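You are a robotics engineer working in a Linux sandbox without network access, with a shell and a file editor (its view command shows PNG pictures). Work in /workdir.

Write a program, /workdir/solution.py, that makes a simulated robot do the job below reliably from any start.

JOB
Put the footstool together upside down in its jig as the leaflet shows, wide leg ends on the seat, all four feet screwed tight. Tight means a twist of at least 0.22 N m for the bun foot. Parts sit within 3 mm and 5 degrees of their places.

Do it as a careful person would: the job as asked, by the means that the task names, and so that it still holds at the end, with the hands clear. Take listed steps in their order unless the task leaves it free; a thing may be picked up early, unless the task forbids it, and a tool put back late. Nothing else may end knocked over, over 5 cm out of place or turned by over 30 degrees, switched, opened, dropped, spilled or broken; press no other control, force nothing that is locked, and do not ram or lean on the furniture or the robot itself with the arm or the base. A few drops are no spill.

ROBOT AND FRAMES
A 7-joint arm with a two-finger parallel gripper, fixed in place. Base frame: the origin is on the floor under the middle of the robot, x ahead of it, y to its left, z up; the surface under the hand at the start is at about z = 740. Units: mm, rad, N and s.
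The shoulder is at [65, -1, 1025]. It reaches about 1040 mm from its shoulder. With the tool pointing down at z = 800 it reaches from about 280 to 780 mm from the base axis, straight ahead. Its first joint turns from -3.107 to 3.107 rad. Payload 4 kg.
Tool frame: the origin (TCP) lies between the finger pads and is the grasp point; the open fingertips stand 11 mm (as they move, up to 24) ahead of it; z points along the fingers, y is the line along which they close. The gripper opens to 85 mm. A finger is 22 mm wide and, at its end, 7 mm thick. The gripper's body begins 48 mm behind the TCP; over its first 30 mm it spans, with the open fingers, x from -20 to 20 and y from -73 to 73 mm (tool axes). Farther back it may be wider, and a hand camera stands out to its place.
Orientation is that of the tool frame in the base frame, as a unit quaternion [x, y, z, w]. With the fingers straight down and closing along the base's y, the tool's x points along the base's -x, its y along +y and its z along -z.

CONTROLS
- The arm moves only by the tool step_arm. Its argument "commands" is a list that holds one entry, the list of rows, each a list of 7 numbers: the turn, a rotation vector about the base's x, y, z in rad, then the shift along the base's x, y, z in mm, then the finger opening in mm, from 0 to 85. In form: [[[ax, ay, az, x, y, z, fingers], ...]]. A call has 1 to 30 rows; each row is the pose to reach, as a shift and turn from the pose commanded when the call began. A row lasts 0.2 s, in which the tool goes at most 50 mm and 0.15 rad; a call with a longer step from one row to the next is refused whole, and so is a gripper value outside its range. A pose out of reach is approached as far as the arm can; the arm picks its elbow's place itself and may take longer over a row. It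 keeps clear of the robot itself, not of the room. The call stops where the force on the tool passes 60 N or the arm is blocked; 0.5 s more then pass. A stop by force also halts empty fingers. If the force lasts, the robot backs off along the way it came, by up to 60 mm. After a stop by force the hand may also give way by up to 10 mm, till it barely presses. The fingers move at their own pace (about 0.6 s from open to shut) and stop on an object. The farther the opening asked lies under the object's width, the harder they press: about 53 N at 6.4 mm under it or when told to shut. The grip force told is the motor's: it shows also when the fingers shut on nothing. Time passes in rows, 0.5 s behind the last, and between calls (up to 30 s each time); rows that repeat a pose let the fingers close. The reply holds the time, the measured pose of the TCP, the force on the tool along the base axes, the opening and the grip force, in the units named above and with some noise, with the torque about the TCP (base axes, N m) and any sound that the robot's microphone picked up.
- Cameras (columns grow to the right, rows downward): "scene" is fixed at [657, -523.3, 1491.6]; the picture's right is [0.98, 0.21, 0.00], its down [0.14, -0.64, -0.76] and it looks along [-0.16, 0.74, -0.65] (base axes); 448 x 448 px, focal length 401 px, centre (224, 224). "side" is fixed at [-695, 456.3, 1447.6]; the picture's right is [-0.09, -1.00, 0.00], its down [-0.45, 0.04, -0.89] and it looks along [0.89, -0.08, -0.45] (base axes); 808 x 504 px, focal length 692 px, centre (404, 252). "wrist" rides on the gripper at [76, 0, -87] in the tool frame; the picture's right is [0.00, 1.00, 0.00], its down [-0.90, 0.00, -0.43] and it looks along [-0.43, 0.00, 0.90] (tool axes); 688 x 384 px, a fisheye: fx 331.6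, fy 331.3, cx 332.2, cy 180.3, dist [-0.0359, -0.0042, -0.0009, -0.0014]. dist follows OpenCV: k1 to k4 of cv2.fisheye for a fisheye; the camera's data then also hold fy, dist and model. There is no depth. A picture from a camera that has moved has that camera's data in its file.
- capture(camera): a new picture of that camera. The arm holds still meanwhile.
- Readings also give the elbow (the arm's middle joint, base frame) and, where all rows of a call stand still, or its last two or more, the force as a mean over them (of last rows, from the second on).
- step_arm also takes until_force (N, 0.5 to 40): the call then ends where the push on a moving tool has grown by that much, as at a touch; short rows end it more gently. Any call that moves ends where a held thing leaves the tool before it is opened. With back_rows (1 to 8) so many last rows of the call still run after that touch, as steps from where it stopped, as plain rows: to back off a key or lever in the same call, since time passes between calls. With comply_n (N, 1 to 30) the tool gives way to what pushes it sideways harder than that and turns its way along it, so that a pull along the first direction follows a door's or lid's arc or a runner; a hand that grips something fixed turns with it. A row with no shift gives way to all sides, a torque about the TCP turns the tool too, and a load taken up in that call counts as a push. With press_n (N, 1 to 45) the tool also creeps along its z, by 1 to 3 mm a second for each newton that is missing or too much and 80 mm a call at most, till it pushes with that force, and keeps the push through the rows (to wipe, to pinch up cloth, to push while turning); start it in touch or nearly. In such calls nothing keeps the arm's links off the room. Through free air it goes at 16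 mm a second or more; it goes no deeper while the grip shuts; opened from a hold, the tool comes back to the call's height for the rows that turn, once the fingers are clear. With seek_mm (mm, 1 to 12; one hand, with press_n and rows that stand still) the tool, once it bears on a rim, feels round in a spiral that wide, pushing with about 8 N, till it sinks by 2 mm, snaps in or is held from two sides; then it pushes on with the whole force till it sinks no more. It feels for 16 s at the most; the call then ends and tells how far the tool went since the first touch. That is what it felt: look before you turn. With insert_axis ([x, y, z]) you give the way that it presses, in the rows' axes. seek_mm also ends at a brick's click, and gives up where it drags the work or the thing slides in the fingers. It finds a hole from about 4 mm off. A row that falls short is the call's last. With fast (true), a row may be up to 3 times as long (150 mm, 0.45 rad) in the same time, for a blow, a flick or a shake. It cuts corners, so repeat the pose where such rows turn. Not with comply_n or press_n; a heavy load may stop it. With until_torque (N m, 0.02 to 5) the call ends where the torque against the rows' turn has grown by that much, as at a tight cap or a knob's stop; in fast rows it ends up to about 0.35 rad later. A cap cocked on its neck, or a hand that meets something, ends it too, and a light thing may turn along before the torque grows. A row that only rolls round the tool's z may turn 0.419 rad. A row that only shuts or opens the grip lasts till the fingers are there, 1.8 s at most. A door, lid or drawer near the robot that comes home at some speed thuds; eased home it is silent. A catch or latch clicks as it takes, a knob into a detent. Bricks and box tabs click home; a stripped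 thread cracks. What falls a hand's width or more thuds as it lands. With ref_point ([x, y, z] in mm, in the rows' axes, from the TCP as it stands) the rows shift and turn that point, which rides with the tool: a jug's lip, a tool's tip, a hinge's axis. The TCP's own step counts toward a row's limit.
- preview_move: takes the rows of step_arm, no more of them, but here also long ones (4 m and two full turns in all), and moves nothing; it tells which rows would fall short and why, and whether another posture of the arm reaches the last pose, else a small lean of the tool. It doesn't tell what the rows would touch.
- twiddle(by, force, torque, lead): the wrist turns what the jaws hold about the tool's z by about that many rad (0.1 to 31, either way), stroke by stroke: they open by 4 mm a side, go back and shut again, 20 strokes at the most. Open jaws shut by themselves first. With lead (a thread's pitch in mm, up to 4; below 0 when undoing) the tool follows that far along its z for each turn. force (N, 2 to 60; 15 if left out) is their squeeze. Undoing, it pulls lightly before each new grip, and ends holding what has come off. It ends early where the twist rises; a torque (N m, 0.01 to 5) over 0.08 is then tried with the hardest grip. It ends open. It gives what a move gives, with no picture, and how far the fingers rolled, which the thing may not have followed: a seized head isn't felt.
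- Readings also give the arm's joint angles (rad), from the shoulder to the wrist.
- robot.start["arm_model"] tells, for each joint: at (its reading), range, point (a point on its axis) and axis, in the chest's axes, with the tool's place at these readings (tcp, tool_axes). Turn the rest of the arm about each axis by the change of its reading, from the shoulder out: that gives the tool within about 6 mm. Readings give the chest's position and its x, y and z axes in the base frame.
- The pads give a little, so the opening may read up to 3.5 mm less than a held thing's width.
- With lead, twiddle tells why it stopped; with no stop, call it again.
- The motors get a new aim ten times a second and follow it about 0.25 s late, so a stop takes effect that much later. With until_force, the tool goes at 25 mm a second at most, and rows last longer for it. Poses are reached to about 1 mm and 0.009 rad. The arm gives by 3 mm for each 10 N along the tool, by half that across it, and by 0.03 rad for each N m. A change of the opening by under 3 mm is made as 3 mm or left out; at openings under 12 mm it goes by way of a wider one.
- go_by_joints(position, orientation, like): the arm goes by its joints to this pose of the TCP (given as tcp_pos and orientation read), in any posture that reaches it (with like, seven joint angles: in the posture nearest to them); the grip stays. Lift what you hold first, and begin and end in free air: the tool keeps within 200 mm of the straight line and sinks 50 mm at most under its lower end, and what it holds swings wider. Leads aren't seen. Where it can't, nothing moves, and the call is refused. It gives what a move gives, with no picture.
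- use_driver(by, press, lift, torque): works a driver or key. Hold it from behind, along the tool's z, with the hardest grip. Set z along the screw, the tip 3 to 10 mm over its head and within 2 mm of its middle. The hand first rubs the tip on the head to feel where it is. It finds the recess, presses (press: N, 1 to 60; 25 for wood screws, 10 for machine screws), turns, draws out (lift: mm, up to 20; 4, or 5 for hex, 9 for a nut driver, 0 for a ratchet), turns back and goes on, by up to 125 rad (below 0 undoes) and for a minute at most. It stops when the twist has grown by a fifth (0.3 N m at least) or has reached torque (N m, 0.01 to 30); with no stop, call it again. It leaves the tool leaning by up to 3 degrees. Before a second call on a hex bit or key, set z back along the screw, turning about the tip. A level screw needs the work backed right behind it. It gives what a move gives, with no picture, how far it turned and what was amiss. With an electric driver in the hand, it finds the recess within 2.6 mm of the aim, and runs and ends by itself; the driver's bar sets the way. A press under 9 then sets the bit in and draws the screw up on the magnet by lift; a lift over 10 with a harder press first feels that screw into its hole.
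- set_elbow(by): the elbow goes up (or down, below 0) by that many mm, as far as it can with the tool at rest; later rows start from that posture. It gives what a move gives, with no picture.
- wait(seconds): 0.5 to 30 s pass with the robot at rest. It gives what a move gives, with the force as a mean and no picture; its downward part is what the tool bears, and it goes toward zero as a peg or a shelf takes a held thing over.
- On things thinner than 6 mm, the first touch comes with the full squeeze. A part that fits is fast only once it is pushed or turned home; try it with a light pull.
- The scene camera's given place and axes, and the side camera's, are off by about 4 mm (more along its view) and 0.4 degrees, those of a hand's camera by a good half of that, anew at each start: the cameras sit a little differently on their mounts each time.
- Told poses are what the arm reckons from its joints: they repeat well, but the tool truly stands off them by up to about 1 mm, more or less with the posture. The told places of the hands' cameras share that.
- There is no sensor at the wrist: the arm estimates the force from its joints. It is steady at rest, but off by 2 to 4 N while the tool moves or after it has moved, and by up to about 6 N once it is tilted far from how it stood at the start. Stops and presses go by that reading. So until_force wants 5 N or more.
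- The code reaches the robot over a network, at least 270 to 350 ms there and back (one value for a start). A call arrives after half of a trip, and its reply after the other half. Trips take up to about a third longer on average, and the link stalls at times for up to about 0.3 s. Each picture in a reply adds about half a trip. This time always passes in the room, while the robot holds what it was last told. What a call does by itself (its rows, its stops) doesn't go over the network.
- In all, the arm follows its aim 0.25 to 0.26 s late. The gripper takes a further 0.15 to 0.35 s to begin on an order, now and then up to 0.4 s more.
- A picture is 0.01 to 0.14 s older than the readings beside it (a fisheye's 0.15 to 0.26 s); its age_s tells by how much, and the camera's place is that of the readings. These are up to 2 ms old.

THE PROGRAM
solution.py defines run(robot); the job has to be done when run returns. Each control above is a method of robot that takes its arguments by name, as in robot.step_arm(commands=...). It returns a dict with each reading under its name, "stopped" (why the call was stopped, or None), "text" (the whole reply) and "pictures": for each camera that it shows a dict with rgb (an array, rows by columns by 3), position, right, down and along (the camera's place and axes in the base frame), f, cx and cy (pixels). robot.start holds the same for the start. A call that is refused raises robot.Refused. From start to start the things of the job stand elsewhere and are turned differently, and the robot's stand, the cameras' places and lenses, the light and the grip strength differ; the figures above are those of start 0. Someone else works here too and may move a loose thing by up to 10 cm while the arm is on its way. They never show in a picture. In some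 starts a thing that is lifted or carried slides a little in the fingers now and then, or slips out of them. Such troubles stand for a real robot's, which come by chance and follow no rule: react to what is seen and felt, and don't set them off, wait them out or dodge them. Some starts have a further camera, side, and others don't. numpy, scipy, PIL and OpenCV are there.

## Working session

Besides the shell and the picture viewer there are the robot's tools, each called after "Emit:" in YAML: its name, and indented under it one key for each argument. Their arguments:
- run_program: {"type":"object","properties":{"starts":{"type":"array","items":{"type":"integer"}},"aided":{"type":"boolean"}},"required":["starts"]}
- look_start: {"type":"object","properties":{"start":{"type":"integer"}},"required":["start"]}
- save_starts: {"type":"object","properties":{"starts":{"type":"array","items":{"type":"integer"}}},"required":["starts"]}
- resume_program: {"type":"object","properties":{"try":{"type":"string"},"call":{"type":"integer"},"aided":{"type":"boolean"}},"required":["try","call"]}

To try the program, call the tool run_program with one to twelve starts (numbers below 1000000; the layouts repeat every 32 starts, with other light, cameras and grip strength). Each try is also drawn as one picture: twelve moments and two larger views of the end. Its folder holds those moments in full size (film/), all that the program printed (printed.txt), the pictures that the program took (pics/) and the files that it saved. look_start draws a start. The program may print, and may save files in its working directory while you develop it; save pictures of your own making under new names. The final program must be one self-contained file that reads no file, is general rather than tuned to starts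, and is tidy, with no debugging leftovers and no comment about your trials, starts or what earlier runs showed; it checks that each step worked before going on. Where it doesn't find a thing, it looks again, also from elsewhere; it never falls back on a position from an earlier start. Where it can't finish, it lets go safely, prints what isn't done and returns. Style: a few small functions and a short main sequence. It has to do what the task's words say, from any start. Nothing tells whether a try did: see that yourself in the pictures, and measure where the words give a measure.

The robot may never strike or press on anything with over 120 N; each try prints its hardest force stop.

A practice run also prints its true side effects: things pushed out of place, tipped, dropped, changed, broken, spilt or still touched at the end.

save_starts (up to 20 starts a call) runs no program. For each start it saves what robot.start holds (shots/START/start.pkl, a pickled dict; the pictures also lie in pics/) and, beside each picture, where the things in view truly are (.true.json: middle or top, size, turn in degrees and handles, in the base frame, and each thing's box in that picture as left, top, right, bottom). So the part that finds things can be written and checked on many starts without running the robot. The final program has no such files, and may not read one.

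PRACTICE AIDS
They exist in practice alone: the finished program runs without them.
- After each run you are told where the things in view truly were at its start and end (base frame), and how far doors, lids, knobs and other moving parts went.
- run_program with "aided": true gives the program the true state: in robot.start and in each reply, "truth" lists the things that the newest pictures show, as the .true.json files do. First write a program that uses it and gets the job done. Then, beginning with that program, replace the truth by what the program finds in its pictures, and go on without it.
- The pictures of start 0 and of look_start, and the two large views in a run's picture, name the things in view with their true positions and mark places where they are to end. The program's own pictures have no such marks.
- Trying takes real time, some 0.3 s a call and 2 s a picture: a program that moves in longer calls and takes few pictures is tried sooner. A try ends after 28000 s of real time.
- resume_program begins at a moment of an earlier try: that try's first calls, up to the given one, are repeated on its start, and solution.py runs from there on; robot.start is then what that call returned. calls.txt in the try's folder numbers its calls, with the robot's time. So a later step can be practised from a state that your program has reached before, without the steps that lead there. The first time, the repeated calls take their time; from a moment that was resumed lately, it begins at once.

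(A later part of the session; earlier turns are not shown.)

```bash
cd /workdir && cat src/d_bench.py
```

```text
# ---------------------------------------------------------------- the bench as the robot knows it

class Bench:
    """The arm, the seat, the parts placed on it and the loose ones last seen."""

    def __init__(self, robot):
        self.robot, self.arm = robot, Arm(robot)
        self.seat, self.mount, self.white = None, np.eye(4), 1.0
        self.placed, self.loose, self.leaflet = [], [], np.zeros((0, 3))

    def look(self, hide_placed=True):
        """A wrist picture, with the fingers and the assembled parts left out."""
        for _ in range(3):
            view = View(self.robot.capture(camera="wrist")["pictures"]["wrist"], self.mount, self.white)
            view.tool = view.told @ np.linalg.inv(CAMERA)
            if self.arm.still_at(view.tool):
                break
        for points in box_points(hand_boxes(self.arm.width)[:10]):
            view.hide(carry(view.tool, points))
        for shape, goal in self.placed if hide_placed else []:
            view.hide(carry(self.seat @ goal, shape.bulk))
        if len(self.leaflet):
            self.carve(view)
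        return view

    def carve(self, view):
        """Frees the room kept for the leaflet wherever the picture sees through it to the table."""
        through = np.float32(view.table | (cv2.blur(view.tones[..., WOOD], (5, 5)) > 0.95)) * (1 - view.hidden)
        self.leaflet = self.leaflet[sample(through, view.project(self.leaflet)[None])[0] < 0.9]

    def look_round(self, centre, reach, missing=None):
        """Looks for loose parts near a place and brings the list of them up to date."""
        view = self.look()
        near = [part for part in self.loose if across(part.pose[:3, 3] - centre) < reach]
        found = find_parts(view, self.seat, centre, reach, near, missing)
        for k, old in product(range(len(found)), near):
            if found[k].notch is None and old.shape is STRETCHER and close(old.pose, found[k].pose, 15):
                found[k] = found[k]._replace(notch=old.notch)

        def outdated(part):
            place = part.pose[:3, 3]
            hidden = sample(view.hidden, view.project([[place]]), 1).any()
            in_sight = unit(view.eye[:3, 3] - place)[2] > 0.7 and not hidden
            return (in_sight and any(part is other for other in near)
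                    or any(close(part.pose, other.pose, 30) for other in found))
        self.loose = found + [part for part in self.loose if not outdated(part)]
        return found

    def forget(self, part):
        self.loose = [other for other in self.loose if not close(other.pose, part.pose, 20)]

    def obstacles(self):
        return np.vstack([carry(self.seat, JIG), self.leaflet,
                          *[carry(self.seat @ goal, shape.bulk) for shape, goal in self.placed],
                          *[carry(part.pose, part.shape.bulk) for part in self.loose]])

    def boxes(self):
        """The hand's boxes, and one round the part in it."""
        boxes, held = hand_boxes(self.arm.width), self.arm.held
        return np.vstack([boxes, box_round(within(held.grip, held.shape.bulk))]) if held else boxes

    def travel(self, goal):
        """Goes up, across and down again, just high enough to clear everything."""
        start, boxes, obstacles = self.arm.aim, self.boxes(), self.obstacles()
        lowest, room = self.seat[2, 3] + (-50 if close(start, goal, 40) else 70), 22 if self.arm.held else 18
        for height in np.arange(min(start[2, 3], goal[2, 3]), 1150, 20):
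            up, down = (drawn_in(raised(pose, max(height - pose[2, 3], 0))) for pose in (start, goal))
            if all(carry(pose, box_points(boxes))[..., 2].min() > lowest and gap(pose, boxes, obstacles) > room
                   for pose in [up, down] + arc(up, down, 20)):
                break
        else:
            up, down = (drawn_in(raised(pose, max(1150 - pose[2, 3], 0))) for pose in (start, goal))
        way = []
        for first, last in ((start, up), (up, down), (down, goal)):
            if not close(first, last, 0.5, 0.002):
                way += way[-1:] + arc(first, last)
        self.arm.follow(way)

    def check_grip(self, view):
        """Measures how the held part sits in the fingers; False if the picture doesn't show it."""
        held = self.arm.held
        slack = (3, 0.2, 4, 0.03, 0.15, 0.01 * (held.shape is STRETCHER), 0.7, 0, 0)
        best = (None, 0)
        for slide, swing in ((0, 0), (7, 0), (0, 0.15), (0, -0.15), (0, 0.35), (0, -0.35),
                             (15, 0), (15, 0.5), (15, -0.5)):
            guess = view.tool @ frame(slide * UP, (0, swing, 0)) @ np.linalg.inv(held.grip)
            best = max(best, fit(held.shape, guess, [view], slack)[:2], key=lambda result: result[1])
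            if best[1] > 0.6:
                break
        if best[1] > 0.35:
            self.arm.held = held._replace(grip=np.linalg.inv(best[0]) @ view.tool)
            view.hide(carry(best[0], held.shape.bulk))
        return best[1] > 0.35

    def check_seat(self, view):
        """Follows the seat, which has some play in its jig."""
        seat, quality, _ = fit(SEAT, self.seat, [view], (2, 2, 0, 0, 0, 0.015))
        if quality > 0.5:
            self.seat = seat


def seat_guesses(bench):
    """Rough poses of the seat: from the first pictures, then from new ones with the arm elsewhere."""
    pictures = list(bench.robot.start["pictures"].values())
    for angle in (0.0, 0.9, -0.9, 1.6, -1.6, None):
        for picture in pictures:
            guess = rough_seat(View(picture), SEAT_HEIGHT)
            if guess is not None:
                yield guess
        if angle is not None:
            go_high(bench.arm, from_polar(480, angle, 1130, inward=-0.3))
            pictures = [bench.robot.capture(camera=name)["pictures"][name] for name in ("scene", "wrist")]


def go_high(arm, goal):
    """Moves well above the table into a posture with the elbow up."""
    arm.line(drawn_in(raised(arm.aim, max(0, 1100 - arm.aim[2, 3]))))
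    try:
        arm.note(arm.robot.go_by_joints(
            position=goal[:3, 3].tolist(), orientation=Rotation.from_matrix(goal[:3, :3]).as_quat().tolist(),
            like=[float(heading(goal[:3, 3])), 0.3, 0, 1.3, 0, 1.5, 0]))
    except arm.robot.Refused:
        arm.follow(arc(arm.aim, goal))


def find_seat(bench):
    """Finds the seat, then measures it together with the camera's mount and colour cast."""
    slack = (15, 15, 0, 0, 0, 0.1, 3, 3, 4, 0.005, 0.005, 0.005)
    for guess in seat_guesses(bench):
        distance, angle = how_far(guess[:3, 3]), heading(guess[:3, 3])
        go_high(bench.arm, from_polar(min(distance, 530), angle, 1110))
        views = [bench.look()]
        seat, quality, _ = fit(SEAT, guess, views, slack, (24, 16, 10, 6, 3, 1))
        if quality > 0.5:
            break
    else:
        return False
    bench.seat = seat
    for high, spin in ((1, -2.1), (0, -2.1), (0, 0), (0, 2.1), (1, 2.1)):
        bench.travel(from_polar(min(distance, 530 if high else 630), angle, 1110 if high else 1000, spin))
        views.append(bench.look())
    bench.seat, quality, bench.mount = fit(SEAT, seat, views, slack)
    cloth = carry(bench.seat, lattice(span(-60, 60, 10), span(-60, 60, 10), [0]))
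    colours = np.vstack([sample(view.rgb, view.project(cloth)[None])[0] for view in views]) + 1
    bench.white = np.median(colours / colours.mean(1, keepdims=True), 0)
    leaflet = lattice((178, 200, 222, 244), span(-250, 310, 18), span(-60, 200, 18))
    bench.leaflet = carry(bench.seat, leaflet + np.outer(leaflet[:, 2] + 68, (0.35, 0, 0)))
    for view in views:
        bench.carve(view)
    return quality > 0.5


# ---------------------------------------------------------------- choosing how to hold a part

# Where the pads meet a part (its x and z), how far that is ahead of the TCP, the width there, and a cost.
HOLDS = {LEG: [(0, 45, 4, 29.6, 0), (0, 45, 13, 29.6, 0.05), (0, 45, 17, 29.6, 0.15),
               (0, -6, 12, 39.4, 0.8), (0, -46, 10, 37, 0.5)],
         FOOT: [(0, 1, 11, 41.6, 0), (0, 3, 13, 41.6, 0.05), (0, 4, 15, 41.6, 0.15), (0, -2, 14, 41.4, 0.3)],
         STRETCHER: [(x, z, depth, 26, abs(z) / 20 + abs(x - 45) / 300) for x in range(-105, 106, 30)
                     for z, depth in ((0, 17.5), (2.5, 20), (4, 22), (-4, 22))]}
# The tilts at which a part may be set down.
TILTS = {LEG: (0, 1.63, np.pi), FOOT: (0, 0.2, 0.4, 1.57, np.pi), STRETCHER: (0, 1.05, 1.35, np.pi)}
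Grasp = namedtuple("Grasp", "tool opening held")


def spins(shape):
    """The turns about its z that leave a part looking the same."""
    count = 2 if shape is STRETCHER else 24
    return np.array([frame(turn=2 * np.pi * k / count * UP) for k in range(count)])


def cheapest(costs, count):
    """Indices of the lowest finite costs, in rising order."""
    order = np.argsort(costs, axis=None)[:min(np.isfinite(costs).sum(), count)]
    return zip(*np.unravel_index(order, costs.shape))


def pitch_of(grip):
    """How far the fingers point from along the part's axis towards the camera's side."""
    return np.arctan2(grip[0, 2], -grip[2, 2])


def way_up(tool):
    """The steepest direction in which the pads slide along what is between them."""
    return unit(UP - tool[:3, 1] * tool[2, 1])


def backed_off(tool, distance):
    return drawn_in(frame(distance * way_up(tool)) @ tool)


def rise_for(shape, goal):
    """How far over its goal a part is when it just meets the tips of the rods."""
    return ROD_TIP - goal[2, 3] - shape.skin[:, 2].min()


def held_well(held):
    """Is the part held from above, with a hole in the camera's sight?"""
    x, _, z = held.grip[:3, 3]
    return -0.35 < pitch_of(held.grip) < 0.65 and z > 0 and (held.shape is not STRETCHER or 25 < x < 70)


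def plan_placing(bench, held, goal, obstacles, margin=1):
    """The goal, turned about its axis so that the hand can bring the part there; None if it can't."""
    if not held_well(held):
        return None
    goals = goal @ spins(held.shape)
    tools = bench.seat @ goals @ held.grip
    fits = reaches(tools, margin) & reaches(raised(tools, rise_for(held.shape, goal) + 14), margin)
    for k in np.argsort(abs(roll(tools))):
        if fits[k] and gap(tools[k], hand_boxes(held.width + 20), obstacles) > 3:
            return goals[k]
    return None


def plan_grasp(bench, part, goal, notch):
    """The handiest grasp of a loose part that is clear of everything; None if there is none."""
    if part.notch is None:
        return None
    pose = part.pose @ frame(turn=(np.pi * (part.notch != notch), 0, 0))
    options = [(Held(part.shape, frame((x, 0, z), (0, -pitch, 0)) @ DOWNWARD @ frame(-depth * UP), width),
                cost + (pitch - 0.04) ** 2)
               for x, z, depth, width, cost in HOLDS[part.shape] for pitch in np.arange(-20, 22) * 0.15]
    tools = pose @ spins(part.shape) @ np.array([held.grip for held, _ in options])[:, None]
    costs = (np.array([cost for _, cost in options])[:, None] + lean(tools) ** 2 + 2 * tools[..., 2, 1] ** 2
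             + 0.04 * roll(tools) ** 2 + 0.05 * wrap(roll(tools) - roll(bench.arm.aim)) ** 2)
    costs[~(reaches(tools) & reaches(raised(tools, 30), 0)) | (lean(tools) > 1.05)] = np.inf
    obstacles, placing, best = bench.obstacles(), {}, (np.inf, None)
    for k, turn in cheapest(costs, 1200):
        if costs[k, turn] >= best[0]:
            break
        held, tool = options[k][0], tools[k, turn]
        if k not in placing:
            end = plan_placing(bench, held, goal, obstacles, 10)
            placing[k] = 1 if end is None else 0.06 * roll(bench.seat @ end @ held.grip) ** 2
        for spare, cost in ((24, 0), (13, 0.3)):
            cost += costs[k, turn] + placing[k]
            if cost < best[0]:
                room = room_for(tool, held.width, held.width + spare, bench.seat, obstacles)
                cost += 0.08 * max(8 - room, 0) if room > 3 else np.inf
                best = min(best, (cost, Grasp(tool, held.width + spare, held)), key=lambda item: item[0])
    return best[1]


def room_for(tool, width, opening, seat, obstacles):
    """The least gap that the open hand has on its way down to a pose; zero if it can't shut there."""
    boxes = hand_boxes(opening)
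    room = 40 * (min(headroom(tool, boxes, seat), headroom(tool, hand_boxes(width), seat)) > 1.2)
    for height in (0, 15, 35, 60, 90):
        if room > 3:
            room = min(room, gap(frame(height * way_up(tool)) @ tool, boxes, obstacles))
    return room


def tipped(shape, tilt):
    """A part's pose over the middle of its place on a surface, when it is tipped over its edge."""
    skin = shape.skin[:, :3]
    pose = frame((np.sign(tilt) * skin[:, 0].max() * (1 - abs(np.cos(tilt))), 0, 0), (0, tilt, 0))
    return raised(pose, -carry(pose, skin)[:, 2].min())


def plan_parking(bench, avoid):
    """A tool pose that sets the held part down on a free patch of the board, and the pose it comes to rest in.

    The part is set as nearly upright as the hand can. One that has to lie is put farther out
    with its top towards the robot, where the hand can lean to it.
    """
    held, obstacles = bench.arm.held, np.vstack([bench.obstacles(), *avoid])
    room = 40 if held.shape is STRETCHER else 120
    spots = lattice(span(-30 - room, -30 + room, 40), np.outer(span(185, 385, 40), (1, -1)), [-56])
    patches = np.array([bench.seat @ frame(spot) @ spin for spot, spin in product(spots, spins(FOOT))])[:, None]
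    tilts = np.outer(TILTS[held.shape], (1, -1)).ravel()[1:]
    poses, lying = patches @ np.array([tipped(held.shape, tilt) for tilt in tilts]), abs(tilts) > 1.5
    rests = np.where(lying[:, None, None], poses, patches @ tipped(held.shape, 0))
    tools, places = poses @ held.grip, poses[..., :3, 3]
    outward = (poses[..., :3, 2] * level(heading(places))).sum(-1)
    costs = (lean(tools) ** 2 + 0.04 * roll(tools) ** 2 + ((how_far(places) - 500 - 130 * lying) / 200) ** 2
             + np.linalg.norm(places - bench.arm.pose[:3, 3], axis=-1) / 800 + 3 * abs(tilts) + outward * lying)
    costs[~reaches(tools) | (lean(tools) > 1.2)] = np.inf
    hand, body = hand_boxes(held.width + 20), box_round(held.shape.bulk)
    for k in cheapest(costs, 4000):
        if gap(rests[k], body, obstacles) > 22 and headroom(tools[k], hand, bench.seat) > 0 and all(
                gap(raised(tools[k], height), hand, obstacles) > 22 for height in (0, 40, 90)):
            return tools[k], rests[k]
    return None, None


# ---------------------------------------------------------------- fetching parts

# Places to look at for loose parts, in the seat's frame.
LOOKOUTS = [(0, 300), (-10, -230), (-20, -380), (-140, -300), (130, -390), (-130, 280), (170, 300),
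            (0, 0), (0, 480), (-150, 0), (150, 0), (280, -380), (280, 420)]


def search(bench, shape, notch, near, thorough):
    """Yields loose parts of a kind: those seen before, then those seen from one lookout after another.

    A thorough search also finds parts that have fallen and lean on something.
    """
    def ranked(parts):
        return sorted((part for part in parts if part.shape is shape), key=lambda part: (
            part.notch == (not notch), surface(bench.seat, part.pose[:3, 3]) < SEAT_HEIGHT - 1,
            (part.pose[2, 2] < 0.95) - part.quality + how_far(part.pose[:3, 3]) / 1000))

    yield from ranked(part for part in bench.loose if part.quality > 0.7)
    lookouts = sorted(LOOKOUTS, key=lambda place: np.linalg.norm(np.subtract(place, near)))
    for place, spin in [*product(lookouts, [0]), *product(lookouts[:9], [1.4])]:
        target = carry(bench.seat, (*place, -56))
        bench.travel(viewpoint(target, 400, spin))
        yield from ranked(bench.look_round(target, 330, shape if thorough else None))


def pick(bench, part, goal, notch, sides):
    """Takes a loose part, looking at it again on the way down; False if it isn't there or can't be taken."""
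    grasp = plan_grasp(bench, part, goal, notch)
    for attempt in range(5):
        place = part.pose[:3, 3]
        bench.travel(backed_off(grasp.tool, 100) if grasp else viewpoint(place, 240, 0.6 * attempt))
        found = [other for other in bench.look_round(place, 150)
                 if other.shape is part.shape and other.notch in sides]
        if not found:
            return False
        part = min(found, key=lambda other: apart(other.pose, part.pose)[0] + 100 * (other.notch != notch))
        grasp, before = plan_grasp(bench, part, goal, notch), grasp
        if grasp is None and part.notch is not None:
            return False
        if grasp and before and close(before.tool, grasp.tool, 15, 0.3) and close_in(bench, part, grasp):
            return True
    return False


def fetch(bench, shape, goal, near, notch):
    """Takes a part of a kind; a stretcher that lies the wrong way up only if there is no other."""
    turns = bench.arm.reply["joint angles"]
    if turns[1] < -0.2 or abs(turns[4]) > 1.5 or turns[5] < -1.2:
        withdraw(bench)
    return any(pick(bench, part, goal, notch, sides)
               for thorough, sides in ((False, (notch, None)), (True, (notch, None, not notch)))
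               for part in search(bench, shape, notch, near, thorough) if part.notch in sides)


def close_in(bench, part, grasp):
    """Goes down round a part while it stays where it was, and grips it; False leaves the hand open."""
    arm, tool = bench.arm, grasp.tool
    arm.opening = grasp.opening
    tips = carry(tool, box_points(hand_boxes(grasp.opening)))[..., 2].min()
    above = carry(part.pose, part.shape.bulk)[:, 2].max() - tips + 12
    arm.line(backed_off(tool, min(above, 100)))
    slack = (3, 3, 1, 0.03, 0.03, 0.03 * (part.shape is STRETCHER))
    for down in (False, True):
        seen, quality, _ = fit(part.shape, part.pose, [bench.look()], slack)
        goal = frame((seen - part.pose)[:3, 3] * (1, 1, 0)) @ tool
        if quality < 0.35 or not close(seen, part.pose, 6) or not down and arm.feel(goal) > 3:
            arm.line(backed_off(arm.aim, 30))
            return False
    arm.fingers(0)
    if abs(arm.width - grasp.held.width) > 4:
        arm.fingers(grasp.opening)
        return False
    arm.held = grasp.held
    bench.forget(part)
    bench.check_grip(bench.look())
    return True


def park(bench):
    """Sets the held part down on a free patch of the board."""
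    arm, shape, avoid = bench.arm, bench.arm.held.shape, []
    for _ in range(4):
        tool, rest = plan_parking(bench, avoid)
        if tool is None:
            return
        bench.travel(drawn_in(raised(tool, 35)))
        arm.feel(raised(tool, -5))
        if arm.pose[2, 3] < tool[2, 3] + 7:
            arm.let_go()
            bench.loose.append(Part(shape, squared(shape, rest), 1, None if shape is STRETCHER else False))
            return
        avoid.append(carry(rest, shape.bulk))


def withdraw(bench):
    """Takes the hand up out of the way, and the arm into its usual posture."""
    place = bench.arm.pose[:3, 3]
    high = from_polar(np.clip(how_far(place), 350, 530), heading(place), 1110)
    with suppress(Upset):
        bench.travel(high)
    with suppress(Upset):
        go_high(bench.arm, high)


def recover(bench):
    """Withdraws the hand, open unless it still holds its part; all loose parts are then in doubt."""
    arm = bench.arm
    bench.loose = [part._replace(quality=0) for part in bench.loose]
    with suppress(Upset):
        if arm.held is None:
            arm.fingers(min(arm.width + 20, 85))
    withdraw(bench)
    with suppress(Upset):
        if arm.held is None:
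            arm.fingers(70)


# ---------------------------------------------------------------- assembling

PITCH, THREAD = 1.25, 5.0


def onto_rods(bench, goal):
    """Brings the held part over its rods and lowers it till they are in its holes."""
    arm, shape = bench.arm, bench.arm.held.shape
    rise = rise_for(shape, goal)
    holes = lattice([-110.3, 110.3] if shape is STRETCHER else [0], [0], [shape.skin[:, 2].min()])
    ways = level(np.array([0, 2, 4, 1, 3, 5]) * np.pi / 3)

    def over(height, offset=0 * UP):
        return frame(offset + (rise + height) * UP) @ bench.seat @ goal @ arm.held.grip

    bench.travel(over(24))
    for offset in (0 * UP, 0 * UP, *1.6 * ways, *3 * ways):
        for _ in range(4):
            view = bench.look()
            if not bench.check_grip(view) or not held_well(arm.held) or too_far(over(10), -3):
                return False
            bench.check_seat(view)
            if close(arm.pose, over(12), 5, 0.04):
                break
            arm.line(over(12))
        arm.line(over(4.5, offset))
        arm.aim = between(arm.aim, arm.pose, 0.6)
        if arm.feel(over(-11, offset)) > 6 and shape is FOOT:
            arm.seek()
        bench.check_grip(bench.look())
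        sunk = within(bench.seat, carry(arm.pose @ np.linalg.inv(arm.held.grip), holes))
        if (sunk[:, 2] < ROD_TIP - 4.5).all() and (abs(abs(sunk[:, :2]) - ROD) < 5).all():
            return True
        arm.line(drawn_in(raised(arm.aim, 4 + max(ROD_TIP + 8 - sunk[:, 2].min(), 0))))
    return False


def slide_home(bench, goal):
    """Lowers the part along its rods, wiggling it where it catches, and lets go; lifts it off if it sticks."""
    arm = bench.arm
    top, height = arm.aim, (bench.seat @ goal @ arm.held.grip)[2, 3]
    for radius in (0, 2, 3, 3, 4):
        if radius:
            pressed = raised(top, arm.pose[2, 3] - 2 - top[2, 3])
            arm.send([frame(radius * min(1, (k + 1) / 3, (15 - k) / 3) * level(k * np.pi / 5)) @ pressed
                      for k in range(16)])
        if arm.pose[2, 3] > height + 4.5:
            arm.feel(raised(arm.aim, height - 1.5 - arm.aim[2, 3]))
        if arm.pose[2, 3] < height + 4.5:
            arm.let_go()
            return True
    arm.line(raised(top, 20))
    return False


def put_on(bench, goal):
    """Puts the held part at its goal, or sets it down for a new grip; True in the first case."""
    turned_goal = plan_placing(bench, bench.arm.held, goal, bench.obstacles())
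    if turned_goal is not None and onto_rods(bench, turned_goal) and slide_home(bench, turned_goal):
        return True
    park(bench)
    if turned_goal is not None:
        raise Upset("the part didn't go onto its rod")
    return False


def seen_at(bench, shape, goal):
    """Looks from above whether a part sits at its goal."""
    pose, here = bench.seat @ goal, bench.arm.aim
    lifted = raised(here, pose[2, 3] + shape.skin[:, 2].max() + 65 - here[2, 3])
    above = across((here - pose)[:3, 3]) < 60
    for tool in (drawn_in(lifted) if above else viewpoint(pose[:3, 3], 240), viewpoint(pose[:3, 3], 260, 1.2)):
        with suppress(Upset):
            bench.travel(tool)
        view = bench.look(hide_placed=False)
        bench.check_seat(view)
        slack = (2, 2, 3, 0.02, 0.02, 0.01 * (shape is STRETCHER))
        seen, quality, _ = fit(shape, bench.seat @ goal, [view], slack)
        if quality > 0.4 and close(seen, bench.seat @ goal, 3, 0.08):
            return True
    return False


def install(bench, shape, goal, near, notch=False):
    """Fetches a part and puts it at its goal, given in the seat's frame; False if that fails."""
    for _ in range(14):
        try:
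            if not (bench.arm.held or fetch(bench, shape, goal, near, notch)):
                return False
            there = put_on(bench, goal)
        except Upset:
            recover(bench)
            there, near = not bench.arm.held and seen_at(bench, shape, goal), (0, 0)
        if there:
            bench.placed.append((shape, goal))
            return True
    return False


def screw(bench, goal):
    """Runs a foot down its thread with a light grip, then tightens it with the hardest; True when it is tight."""
    arm, centre, rolled = bench.arm, (bench.seat @ goal)[:3, 3], 0
    for outward in np.arange(0, 0.5, 0.01):
        tool = from_polar(0, heading(centre), 0, 0, 0, -outward)
        tool[:3, 3] = centre - 14 * tool[:3, 2]
        if not too_far(tool):
            break

    def place(turn):
        return tool[:3, 3] - min(turn * PITCH / 2 / np.pi, THREAD) * UP

    arm.opening = 60
    bench.travel(tool)
    for _ in range(7):
        arm.spin(2.9, place(rolled), (52, 39.5))
        rolled += arm.spin(-2.9, place(rolled + 5), (39.5, 39.5), until_torque=0.5)
        if rolled * PITCH / 2 / np.pi > THREAD - 0.2:
            break
    for torque in (0.45, 0.45, 0.4, 0.35, 0.3):
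        arm.note(bench.robot.twiddle(by=4, force=25, torque=torque, lead=PITCH))
        tight = "rose to the torque" in arm.stopped
        if tight:
            break
    arm.spin(0, arm.aim[:3, 3], (60, 60))
    return tight and seen_at(bench, FOOT, raised(goal, -THREAD))


def fasten(bench, goal):
    for _ in range(3):
        try:
            if screw(bench, goal):
                return True
        except Upset:
            recover(bench)
    return False


def assemble(bench):
    """Does the leaflet's steps in their order; returns the step that failed, or None."""
    if not find_seat(bench):
        return "finding the seat"
    rods = lattice((ROD, -ROD), (-ROD, ROD))
    for rod in rods:
        if not install(bench, LEG, frame((*rod, 55)), (0, 300)):
            return "setting the legs on their rods"
    for notch_up, angle in ((True, -np.pi / 4), (False, np.pi / 4)):
        if not install(bench, STRETCHER, frame(118 * UP, angle * UP), (-10, -230), notch_up):
            return "laying the stretchers on the legs"
    for rod in rods:
        if not (install(bench, FOOT, frame((*rod, 145)), (-20, -380)) and fasten(bench, frame((*rod, 145)))):
            return "screwing on the feet"
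    return None


def run(robot):
    bench = Bench(robot)
    try:
        failed = assemble(bench)
    except (Upset, robot.Refused) as trouble:
        failed = f"the step under way ({trouble})"
    if bench.seat is not None:
        with suppress(Upset, robot.Refused):
            if bench.arm.held:
                park(bench)
            recover(bench)
    if failed:
        print(f"Not done: {failed}, and what follows it.")
    else:
        print("The footstool is assembled and its feet are tight.")
```

```bash
cd /workdir && cat src/z_debug.py src/z_drop.py; cat tmp/d.sh; ls runs | tail -20; ls runs/020_start136 | head -30; cat tmp/dlib.py tmp/vlib.py tmp/ed.py
```

```text
# ---- debug tail
import pickle, time, traceback
np.set_printoptions(precision=2, suppress=True, linewidth=200)
_dbg = open('dbg.txt', 'w')
_R = None
LIMIT = 2600
def _say(*a):
    _dbg.write(f'[{_R.n} t{_R.t:.0f}] ' + ' '.join(map(str, a)) + '\n'); _dbg.flush()
class _Over(BaseException): pass
class _Log:
    def __init__(s, robot):
        s.r = robot; s.start = robot.start; s.Refused = robot.Refused; s.n = 0; s.t = 0; s.f = open('log.pkl', 'wb')
        pickle.dump(('start', {}, s.start), s.f)
    def __getattr__(s, name):
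        def call(**kw):
            if s.t > LIMIT: raise _Over()
            try: o = getattr(s.r, name)(**kw)
            except s.Refused as e:
                _say('REFUSED', name, e); pickle.dump(('refused', kw, {'text': str(e)}), s.f); s.n += 1; raise
            s.n += 1; s.t = o.get('time_s', s.t)
            pickle.dump((name, kw, o), s.f); s.f.flush()
            if o.get('stopped'): _say('   stop:', o['stopped'][:70], o.get('tcp_pos'), o.get('ft_force'))
            for k in o:
                if 'heard' in k or 'reach' in k: _say('   NOTE', k, o[k])
            return o
        return call
def _brief(x):
    if isinstance(x, Shape): return x.name
    if isinstance(x, Part): return f'{x.shape.name}{x.pose[:3,3].round()} up{x.pose[2,2]:.2f} q{x.quality:.2f}' + (' N' if x.notch else '')
    if isinstance(x, Grasp): return f'lean {lean(x.tool):.2f} roll {roll(x.tool):.2f} pitch {pitch_of(x.held.grip):.2f} z {x.held.grip[2,3]:.0f} open {x.opening:.0f}'
    if isinstance(x, list): return '; '.join(map(_brief, x))
    if isinstance(x, np.ndarray): return str(x[:3, 3]) if x.shape == (4, 4) else str(x)
    return str(x) if x is None or isinstance(x, (bool, np.bool_, float)) else ''
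def _trace(name):
    f = globals()[name]
    def g(*a, **k):
        t = time.process_time()
        try: r = f(*a, **k)
        except Upset as e: _say(name, 'UPSET', e); raise
        _say(name, _brief(a[1]) if len(a) > 1 else '', '->', _brief(r), f'({time.process_time()-t:.1f}s)')
        return r
    globals()[name] = g
for _n in ('find_seat', 'find_parts', 'pick', 'plan_grasp', 'close_in', 'park', 'onto_rods', 'slide_home', 'seen_at', 'screw', 'recover', 'withdraw', 'install'): _trace(_n)
_fit = fit
def fit(shape, guess, views, slack, *a):
    r = _fit(shape, guess, views, slack, *a)
    if slack is not LOOSE:
        d = np.linalg.inv(guess) @ r[0]
        _say('      fit', shape.name, r[0][:3, 3].round(1), 'moved', d[:3, 3].round(1), Rotation.from_matrix(d[:3, :3]).as_rotvec().round(2), f'q{r[1]:.2f}', r[2][:3, 3].round(1) if len(slack) > 6 else '')
    return r
_run = run
def run(robot):
    global _R
    _R = _Log(robot)
    try: _run(_R)
    except _Over: print('time limit of the debug build')
    except Exception: _say(traceback.format_exc()); raise
    _say('end')

# ---- practice of the recovery: lets go of each part once on its way
_rng = None
_armed = [False]
_follow = Arm.follow
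def _truth(tag, shape):
    o = _R.capture(camera='scene')
    key = {'leg': ' leg', 'foot': 'bun', 'stretcher': 'stretcher'}[shape.name]
    for t in o.get('truth', []):
        if key in t['name']:
            _say('   TRUTH', tag, shape.name, within(_B[0].seat, t['centre']).round(), 'tilt', t.get('tilt'), 'yaw', t.get('yaw'))
def _dropping(self, way):
    if not (self.held and _armed[0] and len(way) > 6): return _follow(self, way)
    _armed[0] = False
    k = int(_rng.integers(1, min(len(way) - 2, 26)))
    held, self.held = self.held, None
    rows = [[*turn_between(self.aim, p), *(p - self.aim)[:3, 3], self.opening if i < k else held.width + 8] for i, p in enumerate(way[:k + 3])]
    self.note(self.robot.step_arm(commands=[np.array(rows).tolist()]), way[:k + 3][-1])
    _say('DROP', held.shape.name, 'row', k, 'of', len(way), 'at', within(_B[0].seat, (way[k] @ np.linalg.inv(held.grip))[:3, 3]).round())
    self.fingers(0)
    _B[1] = held.shape
    raise Upset('injected drop')
Arm.follow = _dropping
_B = [None, None]
_recover = recover
def recover(bench):
    _recover(bench)
    if _B[1]: _truth('after drop', _B[1]); _B[1] = None
_install = install
def install(bench, shape, *a):
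    global _rng
    _rng = _rng or np.random.default_rng(int(bench.seat[0, 3] * 100))
    _B[0] = bench; _armed[0] = True
    if not _install(bench, shape, *a):
        _say('INSTALL FAILED', shape.name); _truth('failed', shape)
        if bench.arm.held: bench.arm.let_go()
    return True
def fasten(bench, goal): return True
#!/bin/bash
grep -v -E "fit |plan_grasp.*lean|find_parts|close_in.*True|the force on the tool changed|torque grew|rose to the torque|pick.*True|slide_home.*True|onto_rods.*True|seen_at.*True" runs/$1/dbg.txt | cut -c1-${2:-150}
017_start91
018_start101
018_start104
018_start105
018_start107
018_start113
018_start115
018_start117
018_start118
018_start122
018_start124
018_start65
018_start99
019_start101
020_start129
020_start133
020_start136
020_start139
020_start143
020_start145
calls.txt
dbg.txt
film
film.png
log.pkl
pics
printed.txt
solution.py
exec(open('tmp/vlib.py').read())
import re
RODS=lattice((ROD,-ROD),(-ROD,ROD))
GOALS=[(LEG,frame((*r,55))) for r in RODS]+[(STRETCHER,frame(118*UP,a*UP)) for a in (-np.pi/4,np.pi/4)]+[(FOOT,frame((*r,145))) for r in RODS]
class Run:
    def __init__(s,r):
        s.r=r; s.L=L=readlog(f'runs/{r}/log.pkl'); c,yaw=trueseat(int(r.split('start')[1])%32); g=frame([*c,808],yaw*UP)
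        s.lines=open(f'runs/{r}/dbg.txt').read().split('\n'); n0=int([l for l in s.lines if 'find_seat' in l][0][1:].split()[0])
        V=[mk(L,i) for i in range(n0+1) if L[i][0]=='capture' and 'wrist' in L[i][2]['pictures']]
        s.seat,_,s.mount=fit(SEAT,g,V,(10,10,0,0,0,.1,3,3,4,.005,.005,.005))
        px=np.vstack([sample(v.rgb,v.project(carry(s.seat,lattice(span(-60,60,10),span(-60,60,10),[0])))[None])[0] for v in V])+1
        s.white=np.median(px/px.mean(1,keepdims=True),0)
        s.inst=[(int(l[1:].split()[0]),'True' in l) for l in s.lines if '] install ' in l]
        s.finds=[int(l[1:].split()[0]) for l in s.lines if '] find_parts' in l]
    def placed(s,n): return [g for g,(k,ok) in zip(GOALS,s.inst) if k<=n and ok]
    def view(s,n):
        v=mk(s.L,n,s.mount,s.white)
        for sh,g in s.placed(n): v.hide(carry(s.seat@g,sh.bulk))
        return v
    def truth(s,n):
        out=[]
        for t in s.L[n][2].get('truth',[]):
            sh=LEG if ' leg' in t['name'] else FOOT if 'bun' in t['name'] else STRETCHER if 'stretcher' in t['name'] else None
            if sh and not any(sh is a and np.linalg.norm((s.seat@g)[:3,3]-t['centre'])<8 for a,g in s.placed(n)): out.append((sh,np.array(t['centre']),t['tilt'],t['yaw']))
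        return out
    def centre(s,v):
        tool=v.tool; d=tool[:3,:3]@[-np.sin(.3),0,np.cos(.3)]; e=v.eye[:3,3]; return e+d*(752-e[2])/d[2]
import sys; sys.path.insert(0,'.')
from geo import readlog, trueseat, save, truth0
exec(''.join(open(f'src/{n}.py').read() for n in ('a_base','b_find','c_move','d_bench')))
np.set_printoptions(precision=2,suppress=True,linewidth=200)
import time, pickle
NAME={'leg':' leg','foot':'bun','stretcher':'stretcher'}
def draw(view,items,z=2):
    im=cv2.resize((255*(view.lens['rgb']/255)**.7).astype('u1'),None,fx=z,fy=z,interpolation=cv2.INTER_CUBIC)
    im[cv2.resize(view.hidden,None,fx=z,fy=z)>.5,1]+=25
    for it in items:
        shape,pose=it[:2]
        pts,_,tones=outline(shape,pose,view)
        for p in view.project(carry(pose,pts)):
            x,y=((p+.5)*z-.5).round().astype(int)
            if 0<=y<im.shape[0] and 0<=x<im.shape[1]: im[y,x]=(0,255,255)
        if len(it)>2: cv2.putText(im,f'{shape.name[0]}{it[2]:.2f}',tuple((view.project(pose[:3,3])*z+[12,0]).astype(int).tolist()),0,.45,(255,255,0),1)
    return im
def calib(L,s):
    c,yaw=trueseat(s); g=frame([*c,808],yaw*UP)
    I=[i for i,(n,k,o) in enumerate(L[:14]) if n=='capture' and 'wrist' in o['pictures']]
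    V=[mk(L,i) for i in I]; V=[v for v in V if fit(SEAT,g,[v],[4,4,1,0,0,.02])[1]>.6]
    seat,q,m=fit(SEAT,g,V,[10,10,.7,0,0,.1,2,2,2,.005,.005,.005])
    px=np.vstack([sample(v.rgb,v.project(carry(seat,lattice(span(-60,60,10),span(-60,60,10),[0])))[None])[0] for v in V])
    w=np.median(px/px.mean(1,keepdims=True),0)
    return seat,m,w
def mk(L,i,mount=np.eye(4),white=1.):
    v=View(L[i][2]['pictures']['wrist'],mount,white)
    w=[o['gripper_width'] for _,_,o in L[:i] if 'gripper_width' in o][-1]
    v.tool=v.told@np.linalg.inv(CAMERA)
    for p in box_points(hand_boxes(w)[:10]): v.hide(carry(v.tool,p))
    return v
def sheet(ims,cols=2,out='tmp/a.png'):
    while len(ims)%cols: ims.append(ims[0]*0)
    save(out,np.vstack([np.hstack(ims[i:i+cols]) for i in range(0,len(ims),cols)]))
SH={'leg':LEG,'foot':FOOT,'stretcher':STRETCHER,'seat':SEAT}
def load_run(r): return readlog(f'runs/{r}/log.pkl'), pickle.load(open(f'runs/{r}/ev.pkl','rb'))
def view_of(L,e,mount=None,seat=None,hide=True):
    v=View(L[e['n']][2]['pictures']['wrist'],e['mount'] if mount is None else mount,e['white']); v.tool=v.told@np.linalg.inv(CAMERA)
    for p in box_points(hand_boxes(e['width'])[:10]): v.hide(carry(v.tool,p))
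    for n,g in e['placed'] if hide else []: v.hide(carry((e['seat'] if seat is None else seat)@g,SH[n].bulk))
    return v
def recal(L,E,z=808,sz=.02):
    g=E[0]['res'][0].copy(); g[2,3]=z
    V=[mk(L,i) for i in range(E[0]['n'],E[1]['n']+1) if L[i][0]=='capture']
    return fit(SEAT,g,V,(10,10,sz,0,0,.1,3,3,4,.005,.005,.005))+(V,)
def rv(P): return Rotation.from_matrix(P[:3,:3]).as_rotvec()
def sub(f,a,b):
    s=open(f).read(); assert s.count(a)==1,(f,a,s.count(a)); open(f,'w').write(s.replace(a,b))
def cut(f,a,b,new):
    s=open(f).read(); assert s.count(a)==1,(f,a,s.count(a)); i=s.index(a); j=s.index(b,i+1) if b else len(s); open(f,'w').write(s[:i]+new+s[j:])
A,B,C,D='src/a_base.py','src/b_find.py','src/c_move.py','src/d_bench.py'
```

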